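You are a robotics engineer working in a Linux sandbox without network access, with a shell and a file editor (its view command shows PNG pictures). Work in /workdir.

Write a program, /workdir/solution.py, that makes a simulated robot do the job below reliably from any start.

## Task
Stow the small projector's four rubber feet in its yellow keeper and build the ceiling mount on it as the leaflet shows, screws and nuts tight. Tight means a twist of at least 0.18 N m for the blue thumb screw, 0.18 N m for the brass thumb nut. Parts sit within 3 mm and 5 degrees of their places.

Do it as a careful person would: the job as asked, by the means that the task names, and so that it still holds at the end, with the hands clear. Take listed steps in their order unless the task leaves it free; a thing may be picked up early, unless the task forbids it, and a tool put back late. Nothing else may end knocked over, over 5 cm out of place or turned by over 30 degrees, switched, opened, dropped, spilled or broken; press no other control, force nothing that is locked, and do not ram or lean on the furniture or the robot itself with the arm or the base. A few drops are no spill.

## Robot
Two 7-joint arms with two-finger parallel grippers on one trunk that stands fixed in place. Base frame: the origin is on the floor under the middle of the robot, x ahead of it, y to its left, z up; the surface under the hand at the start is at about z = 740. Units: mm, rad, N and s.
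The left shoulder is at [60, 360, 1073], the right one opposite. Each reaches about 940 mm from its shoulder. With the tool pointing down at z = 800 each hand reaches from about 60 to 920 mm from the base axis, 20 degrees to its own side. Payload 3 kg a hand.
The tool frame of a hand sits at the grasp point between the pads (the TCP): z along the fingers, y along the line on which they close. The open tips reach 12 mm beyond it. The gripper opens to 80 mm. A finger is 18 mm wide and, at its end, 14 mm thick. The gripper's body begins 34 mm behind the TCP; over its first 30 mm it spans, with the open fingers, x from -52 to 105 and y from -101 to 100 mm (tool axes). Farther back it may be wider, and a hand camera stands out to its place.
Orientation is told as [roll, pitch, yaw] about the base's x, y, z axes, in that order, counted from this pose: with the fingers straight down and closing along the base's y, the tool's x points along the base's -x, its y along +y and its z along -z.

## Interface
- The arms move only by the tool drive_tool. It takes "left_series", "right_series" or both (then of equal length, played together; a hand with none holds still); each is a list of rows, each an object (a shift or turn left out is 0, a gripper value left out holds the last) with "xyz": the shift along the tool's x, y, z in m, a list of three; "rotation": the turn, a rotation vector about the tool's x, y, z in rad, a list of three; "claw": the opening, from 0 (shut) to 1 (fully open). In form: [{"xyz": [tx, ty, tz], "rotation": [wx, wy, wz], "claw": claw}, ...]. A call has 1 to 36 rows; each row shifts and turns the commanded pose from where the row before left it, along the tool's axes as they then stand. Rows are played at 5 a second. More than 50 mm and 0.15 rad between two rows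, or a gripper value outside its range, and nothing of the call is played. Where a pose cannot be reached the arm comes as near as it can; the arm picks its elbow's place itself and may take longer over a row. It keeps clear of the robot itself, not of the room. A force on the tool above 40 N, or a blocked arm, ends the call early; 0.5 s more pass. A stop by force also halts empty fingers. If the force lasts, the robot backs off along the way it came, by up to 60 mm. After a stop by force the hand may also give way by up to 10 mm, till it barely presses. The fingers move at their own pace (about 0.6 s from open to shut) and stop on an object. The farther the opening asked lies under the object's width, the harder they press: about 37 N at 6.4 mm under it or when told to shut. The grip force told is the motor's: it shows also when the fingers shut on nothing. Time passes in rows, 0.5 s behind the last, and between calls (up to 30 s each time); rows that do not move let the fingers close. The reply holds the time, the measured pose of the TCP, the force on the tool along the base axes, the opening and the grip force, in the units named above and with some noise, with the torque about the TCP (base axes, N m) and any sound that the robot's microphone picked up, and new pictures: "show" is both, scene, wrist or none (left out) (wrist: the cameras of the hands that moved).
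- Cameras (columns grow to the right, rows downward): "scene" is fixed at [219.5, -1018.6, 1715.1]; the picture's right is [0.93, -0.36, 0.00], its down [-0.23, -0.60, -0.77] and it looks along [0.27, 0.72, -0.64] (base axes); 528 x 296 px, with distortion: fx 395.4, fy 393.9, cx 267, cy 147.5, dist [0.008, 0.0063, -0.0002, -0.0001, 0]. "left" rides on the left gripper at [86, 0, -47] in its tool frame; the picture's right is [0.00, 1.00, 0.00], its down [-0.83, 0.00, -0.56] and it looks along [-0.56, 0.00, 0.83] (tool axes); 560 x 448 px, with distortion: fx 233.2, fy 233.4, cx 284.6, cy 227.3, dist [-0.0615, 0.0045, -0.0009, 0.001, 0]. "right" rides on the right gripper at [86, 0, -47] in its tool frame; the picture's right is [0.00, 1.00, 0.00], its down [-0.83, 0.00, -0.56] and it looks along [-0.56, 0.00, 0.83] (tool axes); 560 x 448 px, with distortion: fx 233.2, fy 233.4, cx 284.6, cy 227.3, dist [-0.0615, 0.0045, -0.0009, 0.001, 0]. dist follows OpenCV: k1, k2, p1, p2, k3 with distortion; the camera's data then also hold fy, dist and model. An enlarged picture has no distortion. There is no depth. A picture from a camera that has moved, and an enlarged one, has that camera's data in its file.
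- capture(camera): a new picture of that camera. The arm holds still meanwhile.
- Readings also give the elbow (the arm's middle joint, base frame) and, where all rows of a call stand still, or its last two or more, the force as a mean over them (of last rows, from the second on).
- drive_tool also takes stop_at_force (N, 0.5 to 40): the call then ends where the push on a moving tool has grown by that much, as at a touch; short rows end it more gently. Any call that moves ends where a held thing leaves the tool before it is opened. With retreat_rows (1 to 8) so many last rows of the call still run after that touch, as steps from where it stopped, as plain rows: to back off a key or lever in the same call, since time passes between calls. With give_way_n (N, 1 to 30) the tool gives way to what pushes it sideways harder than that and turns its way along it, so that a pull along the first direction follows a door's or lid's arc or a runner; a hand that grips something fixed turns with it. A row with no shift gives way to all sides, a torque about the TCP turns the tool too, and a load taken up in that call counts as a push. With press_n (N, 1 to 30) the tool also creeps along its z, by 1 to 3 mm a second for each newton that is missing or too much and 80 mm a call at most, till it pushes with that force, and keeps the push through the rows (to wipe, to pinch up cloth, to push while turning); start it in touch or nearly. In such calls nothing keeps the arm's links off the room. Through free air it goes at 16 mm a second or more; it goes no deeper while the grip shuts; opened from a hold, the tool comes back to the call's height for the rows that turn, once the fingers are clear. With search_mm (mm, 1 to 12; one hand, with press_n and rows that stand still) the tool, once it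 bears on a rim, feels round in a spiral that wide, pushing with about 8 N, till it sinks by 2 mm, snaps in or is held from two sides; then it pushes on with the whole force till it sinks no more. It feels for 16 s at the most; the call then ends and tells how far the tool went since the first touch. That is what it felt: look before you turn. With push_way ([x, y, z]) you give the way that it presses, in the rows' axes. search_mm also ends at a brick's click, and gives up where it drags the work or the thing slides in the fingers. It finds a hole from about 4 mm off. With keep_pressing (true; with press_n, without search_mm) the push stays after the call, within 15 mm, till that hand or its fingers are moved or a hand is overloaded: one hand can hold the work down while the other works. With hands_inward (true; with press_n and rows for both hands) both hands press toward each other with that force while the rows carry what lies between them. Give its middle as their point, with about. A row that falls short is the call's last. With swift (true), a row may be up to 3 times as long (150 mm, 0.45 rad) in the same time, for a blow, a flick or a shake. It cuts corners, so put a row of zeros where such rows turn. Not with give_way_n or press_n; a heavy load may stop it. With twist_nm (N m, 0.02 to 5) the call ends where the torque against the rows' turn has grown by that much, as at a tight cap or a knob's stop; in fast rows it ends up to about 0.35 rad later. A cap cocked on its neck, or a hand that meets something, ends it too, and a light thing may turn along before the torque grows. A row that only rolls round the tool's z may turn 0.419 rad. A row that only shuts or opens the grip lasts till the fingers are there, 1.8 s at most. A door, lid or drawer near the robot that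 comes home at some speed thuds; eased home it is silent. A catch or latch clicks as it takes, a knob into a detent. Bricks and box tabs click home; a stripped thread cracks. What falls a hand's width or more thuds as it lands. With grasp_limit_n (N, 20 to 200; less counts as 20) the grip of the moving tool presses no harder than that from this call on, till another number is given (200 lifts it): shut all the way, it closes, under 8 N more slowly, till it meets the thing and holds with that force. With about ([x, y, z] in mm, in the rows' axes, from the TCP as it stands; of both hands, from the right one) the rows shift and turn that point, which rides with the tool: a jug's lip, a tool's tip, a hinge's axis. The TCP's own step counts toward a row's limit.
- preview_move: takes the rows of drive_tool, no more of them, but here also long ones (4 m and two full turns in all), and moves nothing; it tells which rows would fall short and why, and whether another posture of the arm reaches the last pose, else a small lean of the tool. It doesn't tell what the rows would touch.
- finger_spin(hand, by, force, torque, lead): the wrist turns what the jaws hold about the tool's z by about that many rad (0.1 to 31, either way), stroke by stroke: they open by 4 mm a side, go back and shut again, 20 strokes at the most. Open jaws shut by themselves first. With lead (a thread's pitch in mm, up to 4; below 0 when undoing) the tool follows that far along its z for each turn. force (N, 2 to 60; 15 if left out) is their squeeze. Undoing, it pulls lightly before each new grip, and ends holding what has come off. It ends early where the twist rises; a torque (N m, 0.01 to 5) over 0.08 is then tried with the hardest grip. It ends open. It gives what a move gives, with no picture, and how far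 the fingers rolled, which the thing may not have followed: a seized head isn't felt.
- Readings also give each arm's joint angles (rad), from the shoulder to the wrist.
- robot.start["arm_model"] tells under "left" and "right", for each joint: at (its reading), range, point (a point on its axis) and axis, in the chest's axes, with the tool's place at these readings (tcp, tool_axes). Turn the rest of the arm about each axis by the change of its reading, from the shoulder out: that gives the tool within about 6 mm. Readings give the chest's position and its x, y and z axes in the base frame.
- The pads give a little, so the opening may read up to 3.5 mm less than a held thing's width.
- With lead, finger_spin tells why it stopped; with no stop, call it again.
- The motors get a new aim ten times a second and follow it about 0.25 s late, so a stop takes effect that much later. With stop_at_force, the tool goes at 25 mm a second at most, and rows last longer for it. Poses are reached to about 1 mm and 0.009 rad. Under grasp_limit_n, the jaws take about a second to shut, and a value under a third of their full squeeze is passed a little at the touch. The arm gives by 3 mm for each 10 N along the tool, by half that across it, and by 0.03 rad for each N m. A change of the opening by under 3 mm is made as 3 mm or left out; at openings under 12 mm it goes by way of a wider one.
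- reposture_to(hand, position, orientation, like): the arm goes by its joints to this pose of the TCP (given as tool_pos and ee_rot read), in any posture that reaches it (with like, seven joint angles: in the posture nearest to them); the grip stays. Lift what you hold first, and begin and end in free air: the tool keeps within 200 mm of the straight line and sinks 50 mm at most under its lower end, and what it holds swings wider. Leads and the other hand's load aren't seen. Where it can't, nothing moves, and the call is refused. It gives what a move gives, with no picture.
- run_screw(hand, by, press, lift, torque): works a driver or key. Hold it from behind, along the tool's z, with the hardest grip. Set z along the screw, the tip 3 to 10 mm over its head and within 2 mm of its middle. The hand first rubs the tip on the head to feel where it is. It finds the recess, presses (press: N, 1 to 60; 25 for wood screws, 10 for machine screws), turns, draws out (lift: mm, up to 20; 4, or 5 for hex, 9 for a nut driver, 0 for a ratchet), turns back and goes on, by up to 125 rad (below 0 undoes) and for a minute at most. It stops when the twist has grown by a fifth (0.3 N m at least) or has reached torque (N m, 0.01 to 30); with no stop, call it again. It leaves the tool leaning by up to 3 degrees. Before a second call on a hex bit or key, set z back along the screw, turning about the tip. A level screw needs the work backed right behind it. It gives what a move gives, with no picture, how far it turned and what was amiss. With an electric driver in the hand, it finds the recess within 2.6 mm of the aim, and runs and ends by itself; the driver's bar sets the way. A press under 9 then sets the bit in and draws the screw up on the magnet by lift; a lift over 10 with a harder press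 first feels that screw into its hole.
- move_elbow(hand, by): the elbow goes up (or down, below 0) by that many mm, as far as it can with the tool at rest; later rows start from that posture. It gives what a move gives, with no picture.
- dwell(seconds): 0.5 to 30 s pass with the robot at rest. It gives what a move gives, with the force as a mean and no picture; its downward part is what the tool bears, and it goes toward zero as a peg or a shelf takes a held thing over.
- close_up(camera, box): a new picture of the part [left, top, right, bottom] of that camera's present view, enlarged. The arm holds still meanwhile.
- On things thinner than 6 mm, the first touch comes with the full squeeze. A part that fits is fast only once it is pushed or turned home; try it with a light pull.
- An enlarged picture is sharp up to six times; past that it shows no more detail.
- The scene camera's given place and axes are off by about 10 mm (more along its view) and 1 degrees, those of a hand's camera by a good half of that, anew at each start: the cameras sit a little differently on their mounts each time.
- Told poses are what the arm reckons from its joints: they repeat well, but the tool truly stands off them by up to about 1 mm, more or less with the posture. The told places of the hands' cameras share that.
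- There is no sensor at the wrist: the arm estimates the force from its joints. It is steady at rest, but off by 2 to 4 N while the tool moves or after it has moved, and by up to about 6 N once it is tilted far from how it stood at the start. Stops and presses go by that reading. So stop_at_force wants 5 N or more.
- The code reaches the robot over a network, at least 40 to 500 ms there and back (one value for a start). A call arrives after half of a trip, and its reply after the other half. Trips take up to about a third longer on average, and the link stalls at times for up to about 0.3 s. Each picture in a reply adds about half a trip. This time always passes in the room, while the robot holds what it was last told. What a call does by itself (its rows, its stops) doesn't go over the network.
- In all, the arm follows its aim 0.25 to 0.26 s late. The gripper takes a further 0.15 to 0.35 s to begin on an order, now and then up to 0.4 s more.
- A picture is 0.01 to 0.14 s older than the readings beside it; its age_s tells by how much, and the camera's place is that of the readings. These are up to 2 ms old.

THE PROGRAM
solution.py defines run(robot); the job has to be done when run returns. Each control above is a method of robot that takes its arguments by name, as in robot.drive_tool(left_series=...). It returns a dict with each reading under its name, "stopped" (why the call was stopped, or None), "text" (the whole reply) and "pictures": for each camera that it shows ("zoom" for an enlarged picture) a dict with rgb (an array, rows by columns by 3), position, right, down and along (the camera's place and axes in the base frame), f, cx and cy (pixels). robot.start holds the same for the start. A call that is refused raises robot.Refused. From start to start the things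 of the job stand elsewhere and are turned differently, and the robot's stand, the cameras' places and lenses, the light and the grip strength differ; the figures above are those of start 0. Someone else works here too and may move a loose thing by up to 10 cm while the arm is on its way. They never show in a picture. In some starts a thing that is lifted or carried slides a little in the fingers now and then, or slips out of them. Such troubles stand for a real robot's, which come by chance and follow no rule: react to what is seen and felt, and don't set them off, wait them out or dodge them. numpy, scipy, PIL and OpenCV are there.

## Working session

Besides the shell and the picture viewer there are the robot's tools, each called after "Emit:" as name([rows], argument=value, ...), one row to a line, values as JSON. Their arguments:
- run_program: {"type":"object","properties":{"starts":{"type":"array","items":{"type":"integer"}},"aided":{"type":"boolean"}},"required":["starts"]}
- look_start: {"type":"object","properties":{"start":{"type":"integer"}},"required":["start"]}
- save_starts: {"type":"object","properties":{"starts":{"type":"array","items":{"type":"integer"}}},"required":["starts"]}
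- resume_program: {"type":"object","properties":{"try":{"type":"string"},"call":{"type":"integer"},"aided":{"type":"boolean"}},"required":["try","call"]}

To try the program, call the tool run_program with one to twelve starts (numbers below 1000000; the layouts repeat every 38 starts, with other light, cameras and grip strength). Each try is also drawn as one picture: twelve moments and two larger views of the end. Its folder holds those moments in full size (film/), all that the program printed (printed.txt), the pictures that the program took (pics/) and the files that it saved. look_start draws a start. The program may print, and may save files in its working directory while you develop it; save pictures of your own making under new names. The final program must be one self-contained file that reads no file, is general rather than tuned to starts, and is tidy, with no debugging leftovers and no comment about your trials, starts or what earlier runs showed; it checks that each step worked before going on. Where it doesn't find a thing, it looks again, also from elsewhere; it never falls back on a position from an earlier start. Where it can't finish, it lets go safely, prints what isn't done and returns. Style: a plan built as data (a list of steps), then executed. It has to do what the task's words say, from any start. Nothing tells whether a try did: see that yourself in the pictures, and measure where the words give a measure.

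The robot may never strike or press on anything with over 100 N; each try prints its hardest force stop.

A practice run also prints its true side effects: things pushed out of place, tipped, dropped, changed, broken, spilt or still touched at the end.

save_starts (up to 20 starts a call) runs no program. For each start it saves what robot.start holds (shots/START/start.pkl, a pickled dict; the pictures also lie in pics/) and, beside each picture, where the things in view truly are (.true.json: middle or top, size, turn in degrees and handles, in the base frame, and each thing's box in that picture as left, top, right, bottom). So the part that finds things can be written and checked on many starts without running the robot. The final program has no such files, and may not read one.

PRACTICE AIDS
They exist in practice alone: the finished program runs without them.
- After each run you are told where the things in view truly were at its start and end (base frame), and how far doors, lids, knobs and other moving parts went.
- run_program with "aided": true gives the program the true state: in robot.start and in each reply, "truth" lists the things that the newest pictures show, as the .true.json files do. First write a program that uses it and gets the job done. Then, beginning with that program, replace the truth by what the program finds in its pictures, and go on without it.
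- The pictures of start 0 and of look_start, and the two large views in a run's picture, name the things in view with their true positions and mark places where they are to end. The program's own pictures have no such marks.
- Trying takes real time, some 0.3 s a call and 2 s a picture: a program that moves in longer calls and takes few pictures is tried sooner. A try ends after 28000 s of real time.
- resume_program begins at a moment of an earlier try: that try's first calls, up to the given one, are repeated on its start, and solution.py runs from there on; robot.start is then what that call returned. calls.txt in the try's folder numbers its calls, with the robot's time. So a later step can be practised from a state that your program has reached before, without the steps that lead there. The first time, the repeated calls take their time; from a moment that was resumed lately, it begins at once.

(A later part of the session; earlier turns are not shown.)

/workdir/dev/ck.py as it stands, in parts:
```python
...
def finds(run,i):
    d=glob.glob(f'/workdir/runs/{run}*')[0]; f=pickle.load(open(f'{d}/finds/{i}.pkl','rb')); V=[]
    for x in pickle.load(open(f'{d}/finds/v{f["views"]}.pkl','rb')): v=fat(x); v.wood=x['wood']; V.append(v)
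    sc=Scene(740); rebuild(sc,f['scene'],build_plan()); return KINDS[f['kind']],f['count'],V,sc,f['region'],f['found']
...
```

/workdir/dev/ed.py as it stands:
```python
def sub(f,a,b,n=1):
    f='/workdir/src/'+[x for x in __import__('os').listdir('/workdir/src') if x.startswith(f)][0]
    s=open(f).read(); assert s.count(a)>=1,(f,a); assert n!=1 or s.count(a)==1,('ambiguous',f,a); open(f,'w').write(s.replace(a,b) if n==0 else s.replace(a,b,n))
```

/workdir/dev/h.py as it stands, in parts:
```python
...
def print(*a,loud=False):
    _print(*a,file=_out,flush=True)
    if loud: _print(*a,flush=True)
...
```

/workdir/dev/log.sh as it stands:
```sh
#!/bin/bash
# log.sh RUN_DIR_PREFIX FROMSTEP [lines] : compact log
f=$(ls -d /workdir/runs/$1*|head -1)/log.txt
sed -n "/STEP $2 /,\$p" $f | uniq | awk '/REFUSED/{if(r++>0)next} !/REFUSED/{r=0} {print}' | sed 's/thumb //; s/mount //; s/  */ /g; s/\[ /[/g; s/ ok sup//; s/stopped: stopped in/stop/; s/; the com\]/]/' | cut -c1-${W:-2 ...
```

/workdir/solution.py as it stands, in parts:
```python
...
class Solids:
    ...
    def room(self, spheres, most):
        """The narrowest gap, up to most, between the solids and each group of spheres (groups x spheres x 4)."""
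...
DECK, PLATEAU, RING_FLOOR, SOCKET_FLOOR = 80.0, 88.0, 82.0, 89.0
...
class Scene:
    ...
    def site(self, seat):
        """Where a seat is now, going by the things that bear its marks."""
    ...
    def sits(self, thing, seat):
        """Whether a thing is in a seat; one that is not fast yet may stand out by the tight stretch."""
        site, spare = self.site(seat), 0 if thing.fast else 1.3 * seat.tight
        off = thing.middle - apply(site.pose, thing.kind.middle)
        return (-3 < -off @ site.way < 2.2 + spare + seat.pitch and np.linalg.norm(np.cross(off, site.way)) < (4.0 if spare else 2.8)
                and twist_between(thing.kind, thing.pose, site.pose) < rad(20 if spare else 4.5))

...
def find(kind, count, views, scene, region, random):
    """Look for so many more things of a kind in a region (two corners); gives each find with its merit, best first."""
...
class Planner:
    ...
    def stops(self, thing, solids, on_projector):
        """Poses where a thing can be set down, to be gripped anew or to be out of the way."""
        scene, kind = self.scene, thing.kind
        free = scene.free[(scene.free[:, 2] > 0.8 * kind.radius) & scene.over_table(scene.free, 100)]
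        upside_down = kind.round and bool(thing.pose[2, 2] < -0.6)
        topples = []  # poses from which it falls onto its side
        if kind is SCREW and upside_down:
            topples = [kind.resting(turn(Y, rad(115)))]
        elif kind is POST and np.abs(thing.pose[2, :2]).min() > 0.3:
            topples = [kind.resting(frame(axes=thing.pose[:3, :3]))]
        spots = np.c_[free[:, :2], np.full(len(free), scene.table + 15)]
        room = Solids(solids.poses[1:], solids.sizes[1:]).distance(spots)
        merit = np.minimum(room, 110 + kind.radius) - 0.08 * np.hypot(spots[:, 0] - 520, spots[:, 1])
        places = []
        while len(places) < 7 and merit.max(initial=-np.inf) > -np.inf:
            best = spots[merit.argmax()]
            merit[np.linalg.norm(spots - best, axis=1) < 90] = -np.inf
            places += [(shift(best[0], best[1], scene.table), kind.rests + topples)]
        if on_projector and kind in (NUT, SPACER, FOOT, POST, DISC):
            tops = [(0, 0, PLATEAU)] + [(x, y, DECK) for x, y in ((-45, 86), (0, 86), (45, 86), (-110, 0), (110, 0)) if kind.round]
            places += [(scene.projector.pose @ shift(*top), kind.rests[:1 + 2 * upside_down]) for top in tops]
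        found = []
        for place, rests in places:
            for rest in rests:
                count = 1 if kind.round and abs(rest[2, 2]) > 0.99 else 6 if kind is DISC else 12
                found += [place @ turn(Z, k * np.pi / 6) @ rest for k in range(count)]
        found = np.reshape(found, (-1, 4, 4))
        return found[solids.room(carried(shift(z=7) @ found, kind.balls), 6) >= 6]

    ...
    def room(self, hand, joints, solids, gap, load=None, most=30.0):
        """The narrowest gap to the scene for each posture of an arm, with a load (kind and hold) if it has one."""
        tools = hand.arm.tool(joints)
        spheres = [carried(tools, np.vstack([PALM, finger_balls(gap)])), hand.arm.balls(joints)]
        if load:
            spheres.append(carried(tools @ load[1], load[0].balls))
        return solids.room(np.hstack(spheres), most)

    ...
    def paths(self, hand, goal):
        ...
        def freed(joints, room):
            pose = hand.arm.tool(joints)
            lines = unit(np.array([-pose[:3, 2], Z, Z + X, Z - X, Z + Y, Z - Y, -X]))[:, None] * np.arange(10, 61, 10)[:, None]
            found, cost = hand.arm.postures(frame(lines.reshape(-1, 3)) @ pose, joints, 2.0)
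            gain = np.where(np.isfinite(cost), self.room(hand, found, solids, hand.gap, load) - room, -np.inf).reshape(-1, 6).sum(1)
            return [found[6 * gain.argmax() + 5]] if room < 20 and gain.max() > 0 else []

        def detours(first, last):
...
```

```bash
cd /workdir && cat > dev/build.sh <<'EOF'
#!/bin/bash
cd /workdir; python - "$@" <<'PY'
import sys,glob,ast
s='\n\n\n'.join(open(f).read().strip('\n') for f in sorted(glob.glob('src/*.py'))+['dev/%s.py'%e for e in sys.argv[1:]])+'\n'
ast.parse(s); open('solution.py','w').write(s); print(s.count('\n'),'solution.py')
PY
EOF
cat > /tmp/e.py <<'EOF'
exec(open('/workdir/dev/ed.py').read())
sub('f', """        return (-3 < -off @ site.way < 2.2 + spare + seat.pitch and np.linalg.norm(np.cross(off, site.way)) < (4.0 if spare else 2.8)
""", """        out, aside = -off @ site.way, np.linalg.norm(np.cross(off, site.way))
        return (-3 < out < 2.2 + spare + seat.pitch and aside < (4.0 if spare else 2.8)
""")
sub('h', """            tops = [(0, 0, PLATEAU)] + [(x, y, DECK) for x, y in ((-45, 86), (0, 86), (45, 86), (-110, 0), (110, 0)) if kind.round]
""", """            ledges = [(x, y, DECK) for x, y in ((-45, 86), (0, 86), (45, 86), (-110, 0), (110, 0))]
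            tops = [(0, 0, PLATEAU)] + ledges * kind.round
""")
sub('h', """            gain = np.where(np.isfinite(cost), self.room(hand, found, solids, hand.gap, load) - room, -np.inf).reshape(-1, 6).sum(1)
""", """            gain = np.where(np.isfinite(cost), self.room(hand, found, solids, hand.gap, load) - room, -np.inf)
            gain = gain.reshape(-1, 6).sum(1)
""")
EOF
python /tmp/e.py; bash dev/build.sh; awk 'length>130' solution.py | wc -l; bash dev/build.sh h; python dev/sim.py 0; cat > dev/t.py <<'EOF'
exec(open('/workdir/dev/plan.py').read())
kind,count,V,sc,region,found=finds('045_start69',12)
print([(round(m,2),t.middle) for m,t in find(kind,count,V,sc,region,np.random.default_rng(0))], [(m,p[:3,3]) for m,p in found])
EOF
python dev/t.py; cp -r src bak/c13c
```

```text
2604 solution.py
0
2730 solution.py
0 stretch 771  9s fo fo fo fo sp sp sp sp30/29 ar ar sc29/59 sc0/90 sc19/90 sc44/45 di nu nu>stop5/45 nu29/29 po pi30/29
[(np.float64(0.72), array([751.59, 164.28, 768.37]))] [(np.float64(0.715917384217634), array([747.41, 205.16, 752.62]))]
```

Emit:
run_program(starts=[76,78,79,81,82,84,86,89])

```text
start 76: the program ran to its end; ended at 1641 s after 1338 calls; force stops 0; side effects: none; picture: runs/048_start76/film.png
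truly, at the start (base frame, mm): small projector middle [672.0, 15.0, 787.0], turned -179.0 degrees; rubber foot middle [772.0, 78.0, 838.0], turned -179.0 degrees; rubber foot middle [773.0, -66.0, 838.0], turned -179.0 degrees; rubber foot middle [572.0, 75.0, 838.0], turned -179.0 degrees; rubber foot middle [573.0, -69.0, 838.0], turned -179.0 degrees; white spacer middle [596.0, -439.0, 749.0], turned -167.0 degrees; white spacer middle [614.0, -403.0, 749.0], turned -74.0 degrees; white spacer middle [580.0, -153.0, 749.0], turned 43.0 degrees; white spacer middle [472.0, 47.0, 749.0], turned 77.0 degrees; mount arm middle [633.0, 389.0, 752.0], turned 80.0 degrees; mount arm middle [621.0, 210.0, 758.0], turned -83.0 degrees; mount disc middle [771.0, -322.0, 764.0], turned 5.0 degrees; drop post middle [794.0, 316.0, 784.0], turned -68.0 degrees; red locking pin middle [551.0, -337.0, 764.0], turned -90.0 degrees; blue thumb screw middle [478.0, -122.0, 753.0], turned -24.0 degrees; blue thumb screw middle [457.0, -67.0, 753.0], turned 94.0 degrees
truly, at the end (base frame, mm): small projector middle [658.0, 15.0, 787.0], turned -176.0 degrees; rubber foot middle [634.0, 86.0, 831.0], turned -160.0 degrees; rubber foot middle [598.0, 83.0, 831.0], turned 170.0 degrees; rubber foot middle [706.0, 91.0, 831.0], turned -146.0 degrees; rubber foot middle [670.0, 89.0, 831.0], turned -130.0 degrees; white spacer middle [565.0, -75.0, 838.0], turned -121.0 degrees; white spacer middle [553.0, 69.0, 838.0], turned -35.0 degrees; white spacer middle [763.0, -59.0, 838.0], turned 10.0 degrees; white spacer middle [753.0, 84.0, 838.0], turned 5.0 degrees; mount arm middle [737.0, 11.0, 846.0], turned 4.0 degrees; mount arm middle [583.0, -2.0, 847.0], turned -177.0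 degrees; mount disc middle [771.0, -322.0, 764.0], turned 5.0 degrees; drop post middle [794.0, 316.0, 784.0], turned -68.0 degrees; red locking pin middle [551.0, -337.0, 764.0], turned -90.0 degrees; blue thumb screw middle [764.0, -60.0, 849.0], turned -87.0 degrees; blue thumb screw middle [753.0, 84.0, 849.0], turned 76.0 degrees
ENOUGH at 22 t 1641 cpu 88 | 26:thumb screw jammed | 22:mount arm does not lie flat on its spacer | 26:thumb screw jammed | 26:thumb screw jammed | 26:thumb screw jammed | 26:thumb screw jammed | 26:thumb screw jammed | 26:thumb screw jammed (12 events)

start 78: the program ran to its end; ended at 2343 s after 1446 calls; force stops 0; side effects: none; picture: runs/048_start78/film.png
truly, at the start (base frame, mm): small projector middle [668.0, 21.0, 787.0], turned -94.0 degrees; rubber foot middle [614.0, 125.0, 838.0], turned -94.0 degrees; rubber foot middle [758.0, 115.0, 838.0], turned -94.0 degrees; rubber foot middle [600.0, -74.0, 838.0], turned -94.0 degrees; rubber foot middle [744.0, -85.0, 838.0], turned -94.0 degrees; white spacer middle [441.0, -194.0, 749.0], turned -45.0 degrees; white spacer middle [591.0, -364.0, 749.0], turned 92.0 degrees; white spacer middle [506.0, 104.0, 749.0], turned -54.0 degrees; white spacer middle [724.0, -347.0, 749.0], turned 104.0 degrees; mount arm middle [550.0, 343.0, 754.0], turned -59.0 degrees; mount arm middle [576.0, 237.0, 764.0], turned -79.0 degrees; mount disc middle [777.0, -228.0, 764.0], turned -89.0 degrees; drop post middle [896.0, 359.0, 784.0], turned -69.0 degrees; red locking pin middle [551.0, -287.0, 764.0], turned -90.0 degrees; blue thumb screw middle [493.0, -139.0, 753.0], turned 71.0 degrees; blue thumb screw middle [456.0, -39.0, 753.0], turned -130.0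 degrees
truly, at the end (base frame, mm): small projector middle [666.0, 20.0, 787.0], turned -94.0 degrees; rubber foot middle [599.0, 80.0, 831.0], turned -79.0 degrees; rubber foot middle [596.0, 44.0, 831.0], turned -79.0 degrees; rubber foot middle [593.0, 7.0, 831.0], turned -139.0 degrees; rubber foot middle [591.0, -29.0, 831.0], turned -124.0 degrees; white spacer middle [598.0, -75.0, 838.0], turned 124.0 degrees; white spacer middle [613.0, 124.0, 838.0], turned -131.0 degrees; white spacer middle [742.0, -86.0, 838.0], turned 147.0 degrees; mount arm middle [683.0, 96.0, 846.0], turned 86.0 degrees; mount arm middle [672.0, -59.0, 846.0], turned -95.0 degrees; mount disc middle [677.0, 19.0, 872.0], turned -94.0 degrees; drop post middle [677.0, 18.0, 895.0], turned -95.0 degrees; red locking pin middle [667.0, 19.0, 878.0], turned -94.0 degrees; blue thumb screw middle [613.0, 124.0, 846.0], turned 24.0 degrees; blue thumb screw middle [756.0, 113.0, 846.0], turned 171.0 degrees; blue thumb screw middle [742.0, -86.0, 846.0], turned -104.0 degrees
DONE t 2343 cpu 91 | 17:thumb screw could not be lifted | 20:thumb screw was not between jaws as planned | 29:right arm was stopped: stopped (right hand): held thing left | 29:mount disc could not be lifted (4 events)

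start 79: the program ran to its end; ended at 2245 s after 1593 calls; force stops 3, the hardest at 41 N; side effects: none; picture: runs/048_start79/film.png
truly, at the start (base frame, mm): small projector middle [603.0, 91.0, 787.0], turned -94.0 degrees; rubber foot middle [549.0, 195.0, 838.0], turned -94.0 degrees; rubber foot middle [693.0, 185.0, 838.0], turned -94.0 degrees; rubber foot middle [535.0, -4.0, 838.0], turned -94.0 degrees; rubber foot middle [678.0, -15.0, 838.0], turned -94.0 degrees; white spacer middle [804.0, -55.0, 749.0], turned 74.0 degrees; white spacer middle [784.0, 87.0, 749.0], turned -13.0 degrees; white spacer middle [497.0, -326.0, 749.0], turned 82.0 degrees; white spacer middle [336.0, -178.0, 749.0], turned -87.0 degrees; mount arm middle [643.0, 454.0, 754.0], turned 62.0 degrees; mount arm middle [606.0, 322.0, 764.0], turned -94.0 degrees; mount disc middle [770.0, -170.0, 764.0], turned -90.0 degrees; drop post middle [845.0, 375.0, 784.0], turned 178.0 degrees; red locking pin middle [551.0, -237.0, 764.0], turned -90.0 degrees; blue thumb screw middle [523.0, -339.0, 753.0], turned 52.0 degrees; blue thumb screw middle [793.0, 36.0, 753.0], turned 84.0 degrees
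truly, at the end (base frame, mm): small projector middle [581.0, 122.0, 787.0], turned -95.0 degrees; rubber foot middle [511.0, 147.0, 831.0], turned -81.0 degrees; rubber foot middle [514.0, 183.0, 831.0], turned -80.0 degrees; rubber foot middle [507.0, 111.0, 831.0], turned -80.0 degrees; rubber foot middle [504.0, 75.0, 831.0], turned -65.0 degrees; white spacer middle [672.0, 213.0, 838.0], turned 100.0 degrees; white spacer middle [529.0, 227.0, 838.0], turned 111.0 degrees; white spacer middle [653.0, 15.0, 838.0], turned 146.0 degrees; white spacer middle [510.0, 28.0, 838.0], turned -48.0 degrees; mount arm middle [599.0, 198.0, 846.0], turned 85.0 degrees; mount arm middle [584.0, 43.0, 846.0], turned -95.0 degrees; mount disc middle [591.0, 120.0, 872.0], turned 84.0 degrees; drop post middle [591.0, 120.0, 895.0], turned 84.0 degrees; red locking pin middle [580.0, 121.0, 878.0], turned -97.0 degrees; blue thumb screw middle [511.0, 28.0, 846.0], turned 38.0 degrees; blue thumb screw middle [672.0, 214.0, 846.0], turned -58.0 degrees
DONE t 2245 cpu 104 | 3:rubber foot does not go home | 5:rubber foot does not go home | 17:thumb screw is not seen where it should be | 29:mount disc did not go in | 30:right arm was stopped: stopped (right hand): held thing left | pull | 31:thumb nut or something else was in way of fingers (7 events)

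start 81: the program ran to its end; ended at 1966 s after 1451 calls; force stops 0; side effects: none; picture: runs/048_start81/film.png
truly, at the start (base frame, mm): small projector middle [672.0, 146.0, 787.0], turned 2.0 degrees; rubber foot middle [575.0, 81.0, 838.0], turned 2.0 degrees; rubber foot middle [569.0, 225.0, 838.0], turned 2.0 degrees; rubber foot middle [774.0, 88.0, 838.0], turned 2.0 degrees; rubber foot middle [769.0, 232.0, 838.0], turned 2.0 degrees; white spacer middle [463.0, 148.0, 749.0], turned 35.0 degrees; white spacer middle [788.0, -54.0, 749.0], turned 14.0 degrees; white spacer middle [522.0, -24.0, 749.0], turned 71.0 degrees; white spacer middle [535.0, -250.0, 749.0], turned -3.0 degrees; mount arm middle [652.0, 491.0, 757.0], turned 23.0 degrees; mount arm middle [608.0, 345.0, 764.0], turned -90.0 degrees; mount disc middle [839.0, -213.0, 764.0], turned -60.0 degrees; drop post middle [842.0, 395.0, 792.0], turned -92.0 degrees; red locking pin middle [601.0, -187.0, 764.0], turned -90.0 degrees; blue thumb screw middle [851.0, 213.0, 753.0], turned -162.0 degrees; blue thumb screw middle [857.0, 23.0, 753.0], turned -140.0 degrees
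truly, at the end (base frame, mm): small projector middle [615.0, 149.0, 787.0], turned 1.0 degrees; rubber foot middle [635.0, 78.0, 831.0], turned 47.0 degrees; rubber foot middle [598.0, 77.0, 831.0], turned 15.0 degrees; rubber foot middle [670.0, 79.0, 831.0], turned 15.0 degrees; rubber foot middle [562.0, 76.0, 831.0], turned 16.0 degrees; white spacer middle [513.0, 229.0, 838.0], turned 18.0 degrees; white spacer middle [517.0, 86.0, 838.0], turned 40.0 degrees; white spacer middle [716.0, 90.0, 838.0], turned -88.0 degrees; white spacer middle [713.0, 234.0, 838.0], turned 55.0 degrees; mount arm middle [537.0, 158.0, 846.0], turned -178.0 degrees; mount arm middle [693.0, 161.0, 846.0], turned 1.0 degrees; mount disc middle [613.0, 161.0, 872.0], turned 1.0 degrees; drop post middle [613.0, 160.0, 895.0], turned 1.0 degrees; red locking pin middle [613.0, 150.0, 878.0], turned 1.0 degrees; blue thumb screw middle [517.0, 85.0, 846.0], turned -102.0 degrees; blue thumb screw middle [714.0, 234.0, 846.0], turned 56.0 degrees
DONE t 1966 cpu 98 | pull | pull (2 events)

start 82: the program ran to its end; ended at 2081 s after 1460 calls; force stops 1, the hardest at 40 N; side effects: none; picture: runs/048_start82/film.png
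truly, at the start (base frame, mm): small projector middle [633.0, 39.0, 787.0], turned -89.0 degrees; rubber foot middle [570.0, 139.0, 838.0], turned -89.0 degrees; rubber foot middle [714.0, 140.0, 838.0], turned -89.0 degrees; rubber foot middle [573.0, -61.0, 838.0], turned -89.0 degrees; rubber foot middle [717.0, -60.0, 838.0], turned -89.0 degrees; white spacer middle [815.0, 43.0, 749.0], turned 131.0 degrees; white spacer middle [361.0, -173.0, 749.0], turned -102.0 degrees; white spacer middle [644.0, -396.0, 749.0], turned 130.0 degrees; white spacer middle [821.0, -88.0, 749.0], turned -54.0 degrees; mount arm middle [546.0, 333.0, 761.0], turned 101.0 degrees; mount arm middle [600.0, 248.0, 764.0], turned -88.0 degrees; mount disc middle [770.0, -220.0, 764.0], turned -90.0 degrees; drop post middle [886.0, 228.0, 784.0], turned -63.0 degrees; red locking pin middle [551.0, -287.0, 764.0], turned -90.0 degrees; blue thumb screw middle [802.0, -39.0, 753.0], turned -27.0 degrees; blue thumb screw middle [706.0, -263.0, 752.0], turned -171.0 degrees
truly, at the end (base frame, mm): small projector middle [618.0, 18.0, 787.0], turned -90.0 degrees; rubber foot middle [546.0, 36.0, 831.0], turned -61.0 degrees; rubber foot middle [546.0, 72.0, 831.0], turned -64.0 degrees; rubber foot middle [546.0, 0.0, 831.0], turned -120.0 degrees; rubber foot middle [546.0, -36.0, 831.0], turned -120.0 degrees; white spacer middle [557.0, 118.0, 838.0], turned -155.0 degrees; white spacer middle [556.0, -81.0, 838.0], turned -67.0 degrees; white spacer middle [700.0, -83.0, 838.0], turned 174.0 degrees; white spacer middle [701.0, 117.0, 838.0], turned -59.0 degrees; mount arm middle [629.0, 96.0, 846.0], turned 90.0 degrees; mount arm middle [628.0, -60.0, 846.0], turned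 -91.0 degrees; mount disc middle [630.0, 18.0, 872.0], turned -90.0 degrees; drop post middle [630.0, 17.0, 895.0], turned -90.0 degrees; red locking pin middle [619.0, 17.0, 878.0], turned -90.0 degrees; blue thumb screw middle [700.0, -83.0, 846.0], turned -120.0 degrees; blue thumb screw middle [701.0, 117.0, 846.0], turned -135.0 degrees
DONE t 2081 cpu 108 | 3:rubber foot does not go home | 3:rubber foot does not go home | pull | pull | 16:mount arm does not sit in its place | 26:thumb screw could not be turned (6 events)

start 84: the program ran to its end; ended at 2033 s after 1535 calls; force stops 0; side effects: none; picture: runs/048_start84/film.png
truly, at the start (base frame, mm): small projector middle [639.0, 80.0, 787.0], turned -90.0 degrees; rubber foot middle [578.0, 180.0, 838.0], turned -90.0 degrees; rubber foot middle [722.0, 180.0, 838.0], turned -90.0 degrees; rubber foot middle [578.0, -20.0, 838.0], turned -90.0 degrees; rubber foot middle [722.0, -20.0, 838.0], turned -90.0 degrees; white spacer middle [828.0, 107.0, 749.0], turned -46.0 degrees; white spacer middle [380.0, -158.0, 749.0], turned 52.0 degrees; white spacer middle [408.0, -212.0, 749.0], turned 175.0 degrees; white spacer middle [808.0, -313.0, 749.0], turned 117.0 degrees; mount arm middle [522.0, 379.0, 757.0], turned -137.0 degrees; mount arm middle [414.0, 56.0, 752.0], turned -173.0 degrees; mount disc middle [768.0, -210.0, 764.0], turned -89.0 degrees; drop post middle [775.0, 347.0, 784.0], turned 73.0 degrees; red locking pin middle [551.0, -237.0, 764.0], turned -90.0 degrees; blue thumb screw middle [545.0, -96.0, 761.0], turned 167.0 degrees; blue thumb screw middle [456.0, -271.0, 753.0], turned -151.0 degrees
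truly, at the end (base frame, mm): small projector middle [592.0, 57.0, 787.0], turned -94.0 degrees; rubber foot middle [521.0, 81.0, 831.0], turned -65.0 degrees; rubber foot middle [524.0, 117.0, 831.0], turned -76.0 degrees; rubber foot middle [518.0, 45.0, 831.0], turned -49.0 degrees; rubber foot middle [516.0, 9.0, 831.0], turned -65.0 degrees; white spacer middle [682.0, 149.0, 838.0], turned 164.0 degrees; white spacer middle [666.0, -50.0, 838.0], turned 151.0 degrees; mount arm middle [597.0, -22.0, 846.0], turned -95.0 degrees; mount arm middle [609.0, 133.0, 846.0], turned 86.0 degrees; mount disc middle [603.0, 56.0, 872.0], turned -95.0 degrees; drop post middle [603.0, 56.0, 895.0], turned 85.0 degrees; red locking pin middle [592.0, 57.0, 878.0], turned -94.0 degrees; blue thumb screw middle [682.0, 150.0, 846.0], turned 2.0 degrees; blue thumb screw middle [523.0, -38.0, 846.0], turned -142.0 degrees; blue thumb screw middle [667.0, -49.0, 846.0], turned -93.0 degrees; blue thumb screw middle [539.0, 161.0, 846.0], turned 42.0 degrees
DONE t 2033 cpu 125 | pull | pull | pull | 13:left arm was stopped: stopped (left hand): held thing left t | 19:thumb screw is not seen where it should be (5 events)

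start 86: the program ran to its end; ended at 2108 s after 1354 calls; force stops 1, the hardest at 52 N; side effects: none; picture: runs/048_start86/film.png
truly, at the start (base frame, mm): small projector middle [545.0, 29.0, 787.0], turned -2.0 degrees; rubber foot middle [443.0, -29.0, 838.0], turned -2.0 degrees; rubber foot middle [448.0, 115.0, 838.0], turned -2.0 degrees; rubber foot middle [643.0, -35.0, 838.0], turned -2.0 degrees; rubber foot middle [648.0, 109.0, 838.0], turned -2.0 degrees; white spacer middle [734.0, 0.0, 749.0], turned 48.0 degrees; white spacer middle [452.0, -205.0, 749.0], turned -32.0 degrees; white spacer middle [770.0, 79.0, 749.0], turned -130.0 degrees; white spacer middle [629.0, -327.0, 757.0], turned -49.0 degrees; mount arm middle [542.0, 384.0, 760.0], turned 103.0 degrees; mount arm middle [555.0, 266.0, 764.0], turned -101.0 degrees; mount disc middle [820.0, -301.0, 764.0], turned 86.0 degrees; drop post middle [825.0, 350.0, 784.0], turned 18.0 degrees; red locking pin middle [551.0, -287.0, 764.0], turned -90.0 degrees; blue thumb screw middle [744.0, -113.0, 753.0], turned -101.0 degrees; blue thumb screw middle [514.0, -227.0, 761.0], turned 178.0 degrees
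truly, at the end (base frame, mm): small projector middle [545.0, 29.0, 787.0], turned -3.0 degrees; rubber foot middle [559.0, -45.0, 831.0], turned -48.0 degrees; rubber foot middle [595.0, -46.0, 831.0], turned -63.0 degrees; rubber foot middle [523.0, -43.0, 831.0], turned -37.0 degrees; rubber foot middle [488.0, -41.0, 831.0], turned -78.0 degrees; white spacer middle [448.0, 115.0, 838.0], turned -31.0 degrees; white spacer middle [642.0, -38.0, 838.0], turned -17.0 degrees; white spacer middle [442.0, -28.0, 838.0], turned -79.0 degrees; mount arm middle [467.0, 42.0, 846.0], turned 178.0 degrees; mount arm middle [623.0, 35.0, 846.0], turned -3.0 degrees; mount disc middle [545.0, 38.0, 872.0], turned 177.0 degrees; drop post middle [921.0, 304.0, 760.0], turned 28.0 degrees; red locking pin middle [551.0, -287.0, 764.0], turned -90.0 degrees; blue thumb screw middle [449.0, 116.0, 846.0], turned 44.0 degrees; blue thumb screw middle [442.0, -28.0, 846.0], turned -160.0 degrees; blue thumb screw middle [642.0, -37.0, 846.0], turned 38.0 degrees
ENOUGH at 34 t 2108 cpu 260 | 3:rubber foot does not go home | 5:rubber foot does not go home | 18:thumb screw or something else was in way of fingers | 19:thumb screw or something else was in way of fingers | 34:drop post was not between jaws as planned | 34:drop post cannot be got at | 34:drop post cannot be got at | 34:drop post cannot be got at (10 events)

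start 89: the program ran to its end; ended at 2393 s after 1483 calls; force stops 0; side effects: none; picture: runs/048_start89/film.png
truly, at the start (base frame, mm): small projector middle [677.0, 127.0, 787.0], turned -88.0 degrees; rubber foot middle [613.0, 225.0, 838.0], turned -88.0 degrees; rubber foot middle [757.0, 229.0, 838.0], turned -88.0 degrees; rubber foot middle [618.0, 25.0, 838.0], turned -88.0 degrees; rubber foot middle [762.0, 29.0, 838.0], turned -88.0 degrees; white spacer middle [504.0, -4.0, 749.0], turned 92.0 degrees; white spacer middle [454.0, -221.0, 749.0], turned -31.0 degrees; white spacer middle [603.0, -17.0, 748.0], turned -173.0 degrees; white spacer middle [619.0, -269.0, 749.0], turned 90.0 degrees; mount arm middle [700.0, 477.0, 753.0], turned -40.0 degrees; mount arm middle [519.0, 367.0, 762.0], turned -133.0 degrees; mount disc middle [820.0, -120.0, 764.0], turned -90.0 degrees; drop post middle [908.0, 454.0, 784.0], turned -159.0 degrees; red locking pin middle [601.0, -187.0, 764.0], turned -90.0 degrees; blue thumb screw middle [666.0, -276.0, 753.0], turned 136.0 degrees; blue thumb screw middle [882.0, 97.0, 753.0], turned 108.0 degrees
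truly, at the end (base frame, mm): small projector middle [618.0, 129.0, 787.0], turned -74.0 degrees; rubber foot middle [534.0, 161.0, 831.0], turned -58.0 degrees; rubber foot middle [544.0, 126.0, 831.0], turned -59.0 degrees; rubber foot middle [554.0, 92.0, 831.0], turned -29.0 degrees; rubber foot middle [564.0, 57.0, 831.0], turned -44.0 degrees; white spacer middle [532.0, 207.0, 838.0], turned 152.0 degrees; white spacer middle [726.0, 56.0, 838.0], turned -15.0 degrees; white spacer middle [670.0, 248.0, 838.0], turned 93.0 degrees; white spacer middle [587.0, 16.0, 838.0], turned 138.0 degrees; mount arm middle [650.0, 57.0, 846.0], turned -74.0 degrees; mount arm middle [607.0, 206.0, 846.0], turned 107.0 degrees; mount disc middle [629.0, 132.0, 872.0], turned -74.0 degrees; drop post middle [629.0, 132.0, 895.0], turned 106.0 degrees; red locking pin middle [618.0, 129.0, 878.0], turned -75.0 degrees; blue thumb screw middle [726.0, 56.0, 846.0], turned -155.0 degrees; blue thumb screw middle [669.0, 248.0, 846.0], turned 9.0 degrees
DONE t 2393 cpu 109 | pull | pull | 13:spacer was not between jaws as planned (3 events)
```

```bash
cd /workdir; for k in 15 16 17 18 19 20; do W=170 bash dev/log.sh 048_start76 $k 22 | grep -v "measure_hold\|sight\|checkpoint"; done | head -90; echo ...; awk '/^STEP 21/{f=1} f' runs/048_start76/log.txt | grep -v "checkpoint\|measure_site" | cut -c1-230 | head -75
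```

```text
STEP 15 place arm 1 on its spacers
 sits False out -86.96 aside 207.50 angle 97.3
 transfer arm left [621. 210. 759.] -> [616. 4. 848.] final lean [19, 0] w 5.9 cpu 61
 gap 5.0 grip 26.3
 fit#63 measure_projector projector 0.70/0.82 n 715 d [0.24 -2.01 0.62] rot 0.3
 fit#64 measure_site spacer 0.90 n 152 d [-0.06 -0.1 0.02] rot 0.0
 fit#65 measure_site spacer 0.86 n 154 d [-0.01 -0.01 0.02] rot 0.0
 lowered NO TOUCH [0.01 0.51 0.32] [-1.6 1.8 4. ]
 fit#67 measure_projector projector 0.76 n 209 d [-0.51 0.67 -0.52] rot 0.1
 fit#68 measure_site spacer UNCLEAR sup 0.73 n 13 d [0.03 -0.03 -0. ] rot 0.0
 fit#69 measure_site spacer UNCLEAR sup 0.91 n 11 d [0.03 0.04 -0. ] rot 0.0
 fit#70 measure_seated arm 0.86 n 450 d [0.31 0.05 0.37] rot 0.4
 sits True out 0.37 aside 0.32 angle 0.4
 fit#71 measure_seated arm 0.86 n 450 d [0.21 0.04 0.07] rot 0.3
STEP 16 place arm 2 on its spacers
 sits False out -93.67 aside 401.57 angle 81.3
 transfer arm left [633. 388. 752.] -> [728. 4. 848.] final lean [19, 0] w 5.9 cpu 62
STEP 16 place arm 2 on its spacers
 sits False out -93.67 aside 401.57 angle 81.3
 transfer arm left [633. 388. 752.] -> [728. 4. 848.] final lean [19, 0] w 5.9 cpu 62
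 gap 5.0 grip 26.4
 fit#74 measure_projector projector 0.71 n 707 d [0.01 0.36 -0.05] rot 0.1
 fit#75 measure_site spacer 0.75 n 155 d [0.08 0.21 0.02] rot 0.0
 fit#76 measure_site spacer 0.83 n 151 d [-0.08 0.26 -0.01] rot 0.0
 lowered NO TOUCH [0.56 0.3 0.52] [-1.6 -1.2 1.7]
 fit#78 measure_projector projector 0.78 n 289 d [0.44 -0.42 0.4 ] rot 0.1
 fit#79 measure_site spacer 0.85 n 16 d [0.11 0.04 0.01] rot 0.0
 fit#80 measure_site spacer 0.80 n 15 d [0.04 0.04 0. ] rot 0.0
 fit#81 measure_seated arm 0.71 n 450 d [0.05 0.31 0.46] rot 0.4
 sits True out 0.46 aside 0.32 angle 0.4
 fit#82 measure_seated arm 0.71 n 450 d [0.26 0.28 0.05] rot 0.1
STEP 17 place screw 1 in its socket
 sits False out -93.31 aside 116.32 angle 89.9
 transfer screw right [549. -241. 761.] -> [573. -70. 848.] final lean [14, 74] w 25.8 cpu 64
STEP 17 place screw 1 in its socket
 sits False out -93.31 aside 116.32 angle 89.9
 transfer screw right [549. -241. 761.] -> [573. -70. 848.] final lean [14, 74] w 25.8 cpu 64
 gap 24.5 grip 25.7
 fit#85 measure_projector projector 0.73 n 443 d [-0.07 1.22 -0.02] rot 0.1
 fit#86 measure_site spacer 0.96 n 34 d [0.01 -0.26 -0. ] rot 0.0
 lowered touch [-0.37 0.65 0.14] [2. 0. 0.4]
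 fit#88 measure_projector projector 0.78 n 495 d [-0.21 0.07 0.22] rot 0.0
 fit#89 measure_site spacer 0.81 n 54 d [0.28 0.08 -0.06] rot 0.0
 fit#90 measure_seated screw 0.81 n 168 d [-0.46 -0.36 -0.15] rot 0.3
 sits True out 3.05 aside 0.58 angle 0.3
STEP 18 place screw 2 in its socket
 sits False out -93.55 aside 183.52 angle 89.9
 transfer screw right [686. -436. 752.] -> [571. 76. 848.] final lean [5, 90] w 25.8 cpu 66
 gap 24.3 grip 25.6
 fit#93 measure_projector projector 0.74 n 567 d [0.35 -0.14 0.29] rot 0.0
STEP 18 place screw 2 in its socket
 sits False out -93.55 aside 183.52 angle 89.9
 transfer screw right [686. -436. 752.] -> [571. 76. 848.] final lean [5, 90] w 25.8 cpu 66
 gap 24.3 grip 25.6
 fit#93 measure_projector projector 0.74 n 567 d [0.35 -0.14 0.29] rot 0.0
 fit#94 measure_site spacer 0.94 n 80 d [-0.15 -0.03 0.01] rot 0.0
 lowered NO TOUCH [-0.88 -0.44 -0.72] [-2.5 0.5 4.7]
 fit#96 measure_projector projector 0.55/0.61 n 501 d [-0.45 0.14 -1. ] rot 0.3
 fit#97 measure_site spacer 0.92 n 34 d [-0.47 -0.16 -0.01] rot 0.0
 fit#98 measure_seated screw 0.82 n 154 d [0.15 0.24 0.23] rot 0.9
 sits True out 3.43 aside 0.29 angle 0.9
STEP 19 place screw 3 in its socket
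 sits False out -92.82 aside 346.73 angle 89.9
 transfer screw left [457. -67. 753.] -> [771. 79. 848.] final lean [22, 75] w 25.8 cpu 67
 gap 23.9 grip 25.8
 fit#101 measure_projector projector 0.47/0.71 n 566 d [0.58 -0.37 0.83] rot 0.1
STEP 19 place screw 3 in its socket
 sits False out -92.82 aside 346.73 angle 89.9
 transfer screw left [457. -67. 753.] -> [771. 79. 848.] final lean [22, 75] w 25.8 cpu 67
 gap 23.9 grip 25.8
 fit#101 measure_projector projector 0.47/0.71 n 566 d [0.58 -0.37 0.83] rot 0.1
 fit#102 measure_site spacer 0.97 n 34 d [-0.07 -0.01 -0. ] rot 0.0
 lowered touch [-0.81 0.05 -0.47] [2.6 -0.2 0.3]
 fit#104 measure_projector projector 0.77 n 406 d [-0.35 -0.73 -0.57] rot 0.2
 fit#105 measure_site spacer 0.86 n 54 d [-0.06 0.01 -0.07] rot 0.0
 fit#106 measure_seated screw 0.82 n 174 d [-0.21 0.33 -0.06] rot 0.4
 sits True out 3.14 aside 0.39 angle 0.4
STEP 20 place screw 4 in its socket
 sits False out -92.99 aside 300.07 angle 90.3
 transfer screw right [478. -122. 753.] -> [773. -67. 848.] final lean [30, 60] w 25.8 cpu 69
 gap 24.5 grip 25.7
 fit#109 measure_projector projector 0.64 n 449 d [-0.24 1.15 0.05] rot 0.0
STEP 20 place screw 4 in its socket
 sits False out -92.99 aside 300.07 angle 90.3
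 transfer screw right [478. -122. 753.] -> [773. -67. 848.] final lean [30, 60] w 25.8 cpu 69
 gap 24.5 grip 25.7
 fit#109 measure_projector projector 0.64 n 449 d [-0.24 1.15 0.05] rot 0.0
 fit#110 measure_site spacer 0.94 n 34 d [0.12 -0.49 0. ] rot 0.0
 lowered touch [0.58 0.14 0.68] [0.5 -1.1 1.1]
 fit#112 measure_projector projector 0.63 n 372 d [0.12 0.64 0.22] rot 0.0
...
STEP 21 align thumb screw 1 in its socket
  fit#115 measure_projector projector ok sup 0.57/0.60 n 380 d [ 1.47 -0.16 -0.7 ] rot 0.2
   gap 22.5 grip 26.3
  fit#116 measure_projector projector ok sup 0.60 n 380 d [-0.28  0.23  0.09] rot 0.0
   arm offset 0.81
STEP 22 align thumb screw 2 in its socket
  fit#117 measure_projector projector ok sup 0.69 n 426 d [-0.38 -0.13 -0.24] rot 0.4
   gap 22.5 grip 26.2
  fit#118 measure_projector projector ok sup 0.71 n 421 d [ 0.28 -0.47  0.19] rot 0.0
   arm offset 0.93
STEP 23 align thumb screw 3 in its socket
  fit#119 measure_projector projector ok sup 0.80 n 474 d [-0.4  -0.73  0.54] rot 0.0
   gap 22.5 grip 26.5
  fit#120 measure_projector projector ok sup 0.70 n 463 d [-0.25  0.83 -0.01] rot 0.1
   arm offset 0.67
STEP 24 align thumb screw 4 in its socket
  fit#121 measure_projector projector ok sup 0.65 n 377 d [-0.32 -0.27 -0.46] rot 0.0
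   gap 22.3 grip 26.0
  fit#122 measure_projector projector ok sup 0.62 n 378 d [-0.3  -0.06  0.08] rot 0.0
   arm offset 0.61
STEP 25 tighten thumb screw 1 in its socket
  fit#123 measure_projector projector ok sup 0.54/0.60 n 395 d [ 1.16 -1.44  0.28] rot 0.1
  fit#125 measure_seated thumb screw ok sup 0.75/0.78 n 120 d [-0.49  0.88  1.66] rot 1.1
   sits True out 4.86 aside 1.00 angle 1.1
   strokes 23 6/0 -3/-17 8/-5 *-5/-11 6/1 *3/-2 6/-1 *-9/-12 10/5 *2/-12 0/9 7/-6 *-4/4 3/-21 8/-1 *1/-1 9/-2 *6/9 *6/15 21/-1 *27/1 *32/-13 *31/0 [-1.   0.8  1. ]
  fit#126 measure_projector projector ok sup 0.51 n 410 d [-0.15 -0.28  0.04] rot 0.2
  fit#128 measure_seated thumb screw ok sup 0.34/0.77 n 119 d [-0.73  0.78  2.68] rot 2.0
   sits True out 2.68 aside 1.07 angle 2.0
STEP 26 tighten thumb screw 2 in its socket
  fit#129 measure_projector projector ok sup 0.56/0.58 n 391 d [ 0.37  1.98 -0.55] rot 0.2
  fit#131 measure_seated thumb screw ok sup 0.82 n 115 d [ 0.28 -0.07  0.64] rot 1.1
   sits True out 3.84 aside 0.29 angle 1.1
   strokes 13 7/-5 *-9/4 -13/-2 -6/0 13/-5 *6/-5 18/-5 *26/13 *23/-2 *15/-3 -22/8 10/-3 -22/16 [-1.1  1.   2.8]
 SETBACK sb1 call 743: the thumb screw jammed @ tighten>screw_down
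STEP 22 align thumb screw 2 in its socket
  fit#132 measure_projector projector ok sup 0.63/0.64 n 401 d [-0.98 -0.11  0.16] rot 0.1
   gap 22.7 grip 26.2
  fit#133 measure_projector projector ok sup 0.64 n 399 d [-0.36 -0.35 -0.05] rot 0.2
   arm offset 2.09
 SETBACK sb2 call 755: the mount arm does not lie flat on its spacer @ align>centre_arm
  fit#134 measure_projector projector ok sup 0.51/0.56 n 470 d [ 0.03  0.65 -0.81] rot 0.3
   gap 22.7 grip 25.6
  fit#135 measure_projector projector ok sup 0.50/0.56 n 465 d [-0.44 -0.14 -0.01] rot 0.2
   arm offset 1.49
STEP 26 tighten thumb screw 2 in its socket
  fit#136 measure_projector projector ok sup 0.54 n 450 d [-0.16 -0.79  1.4 ] rot 0.1
  fit#138 measure_seated thumb screw ok sup 0.77 n 118 d [ 0.54  0.22 -0.69] rot 0.8
   sits True out 2.51 aside 0.59 angle 0.8
   strokes 9 *-2/-1 *11/9 12/-22 *24/4 *15/-21 *24/-2 -9/-5 -24/1 -32/-3 [-1.1  2.   1.4]
 SETBACK sb3 call 821: the thumb screw jammed @ tighten>screw_down
STEP 22 align thumb screw 2 in its socket
  fit#139 measure_projector projector ok sup 0.57 n 465 d [-0.54  0.5  -0.29] rot 0.2
   gap 22.7 grip 26.3
  fit#140 measure_projector projector ok sup 0.48/0.59 n 465 d [-0.6  -0.23 -0.09] rot 0.3
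   arm offset 2.28
STEP 26 tighten thumb screw 2 in its socket
  fit#141 measure_projector projector ok sup 0.56/0.57 n 400 d [-0.45 -0.32 -0.03] rot 0.2
  fit#143 measure_seated thumb screw ok sup 0.76 n 116 d [-0.29 -0.6  -0.61] rot 1.1
   sits True out 2.59 aside 0.67 angle 1.1
   strokes 7 *9/24 *33/-2 *24/6 *20/-9 -29/-3 -11/-14 -25/11 [0.  1.3 2. ]
 SETBACK sb4 call 876: the thumb screw jammed @ tighten>screw_down
STEP 22 align thumb screw 2 in its socket
  fit#144 measure_projector projector ok sup 0.57 n 472 d [-0.32  0.49 -0.05] rot 0.2
   gap 22.7 grip 26.0
  fit#145 measure_projector projector ok sup 0.49 n 465 d [-0.42  0.15 -0.37] rot 0.1
   arm offset 1.75
STEP 26 tighten thumb screw 2 in its socket
  fit#146 measure_projector projector ok sup 0.61 n 405 d [ 0.17 -0.95  0.28] rot 0.1
  fit#148 measure_seated thumb screw ok sup 0.67/0.68 n 137 d [-0.52  1.64  0.03] rot 8.2
   sits True out 3.01 aside 0.11 angle 1.1
   strokes 8 *-8/0 24/-9 *23/3 *18/1 *23/-5 -17/-9 -22/2 -11/-5 [-0.5  0.4  1.2]
 SETBACK sb5 call 934: the thumb screw jammed @ tighten>screw_down
STEP 22 align thumb screw 2 in its socket
  fit#149 measure_projector projector ok sup 0.47/0.48 n 465 d [ 0.04 -0.1   0.45] rot 0.4
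   gap 22.7 grip 25.7
```

```bash
cd /workdir && W=200 bash dev/log.sh 048_start86 34 26; grep -n "drop post" runs/048_start86/log.txt | head -5
```

```text
STEP 34 place the drop post in the clevis
 sits False out -111.85 aside 419.28 angle 21.1
 transfer drop post left [825. 351. 783.] -> [545. 39. 851.] final lean [0, 0] w 50.0 cpu 84
 fit#205 sight drop post 0.92 n 214 d [0.34 -0.69 0.47] rot 0.1
 SETBACK sb5 call 1273: the drop post was not between the jaws as planned @ place>pick>grasp
 fit#206 look_about arm tray 0.69/0.73 n 727 d [0.14 0.08 0.18] rot 0.0
 fit#207 look_about post stand 0.75 n 1484 d [-0.16 -0.35 -0.19] rot 0.1
 find#14 drop post x1 4v 3s 0.80(921,304,759 82°)
 sits False out -135.46 aside 460.75 angle 87.1
 SETBACK sb6 call 1286: the drop post cannot be got at @ place>way_out
 fit#208 look_about post stand 0.75 n 1237 d [-0.32 -0.07 0.37] rot 0.0
 find#15 drop post x1 4v 3s 0.78(921,304,759 82°)
 sits False out -135.39 aside 460.63 angle 86.9
 SETBACK sb7 call 1299: the drop post cannot be got at @ place>way_out
 fit#209 look_about post stand 0.77 n 1238 d [-0.03 -0.3 0.02] rot 0.1
 find#16 drop post x1 4v 3s 0.78(921,304,759 82°)
 sits False out -135.53 aside 460.48 angle 86.9
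 SETBACK sb8 call 1312: the drop post cannot be got at @ place>way_out
 fit#210 look_about post stand 0.75 n 1235 d [-0.04 0.09 0.18] rot 0.1
 find#17 drop post x1 4v 3s 0.78(921,304,759 82°)
 sits False out -135.43 aside 460.38 angle 86.9
 SETBACK sb9 call 1325: the drop post cannot be got at @ place>way_out
 fit#211 look_about post stand 0.76 n 1235 d [-0.02 0.17 0.09] rot 0.0
 find#18 drop post x1 4v 3s 0.77(920,304,759 82°)
 sits False out -135.24 aside 460.35 angle 86.9
 SETBACK sb10 call 1338: the drop post cannot be got at @ place>way_out
7:  find#4 drop post x1 60v 5s 0.82(824,351,783 0°)
425:STEP 34 place the drop post in the clevis
427: transfer drop post left [825. 351. 783.] -> [545.  39. 851.] final lean [0, 0] w 50.0  cpu 84
428:  fit#205 sight drop post ok sup 0.92 n 214 d [ 0.34 -0.69  0.47] rot 0.1
429: SETBACK sb5 call 1273: the drop post was not between the jaws as planned @ place>pick>grasp
```

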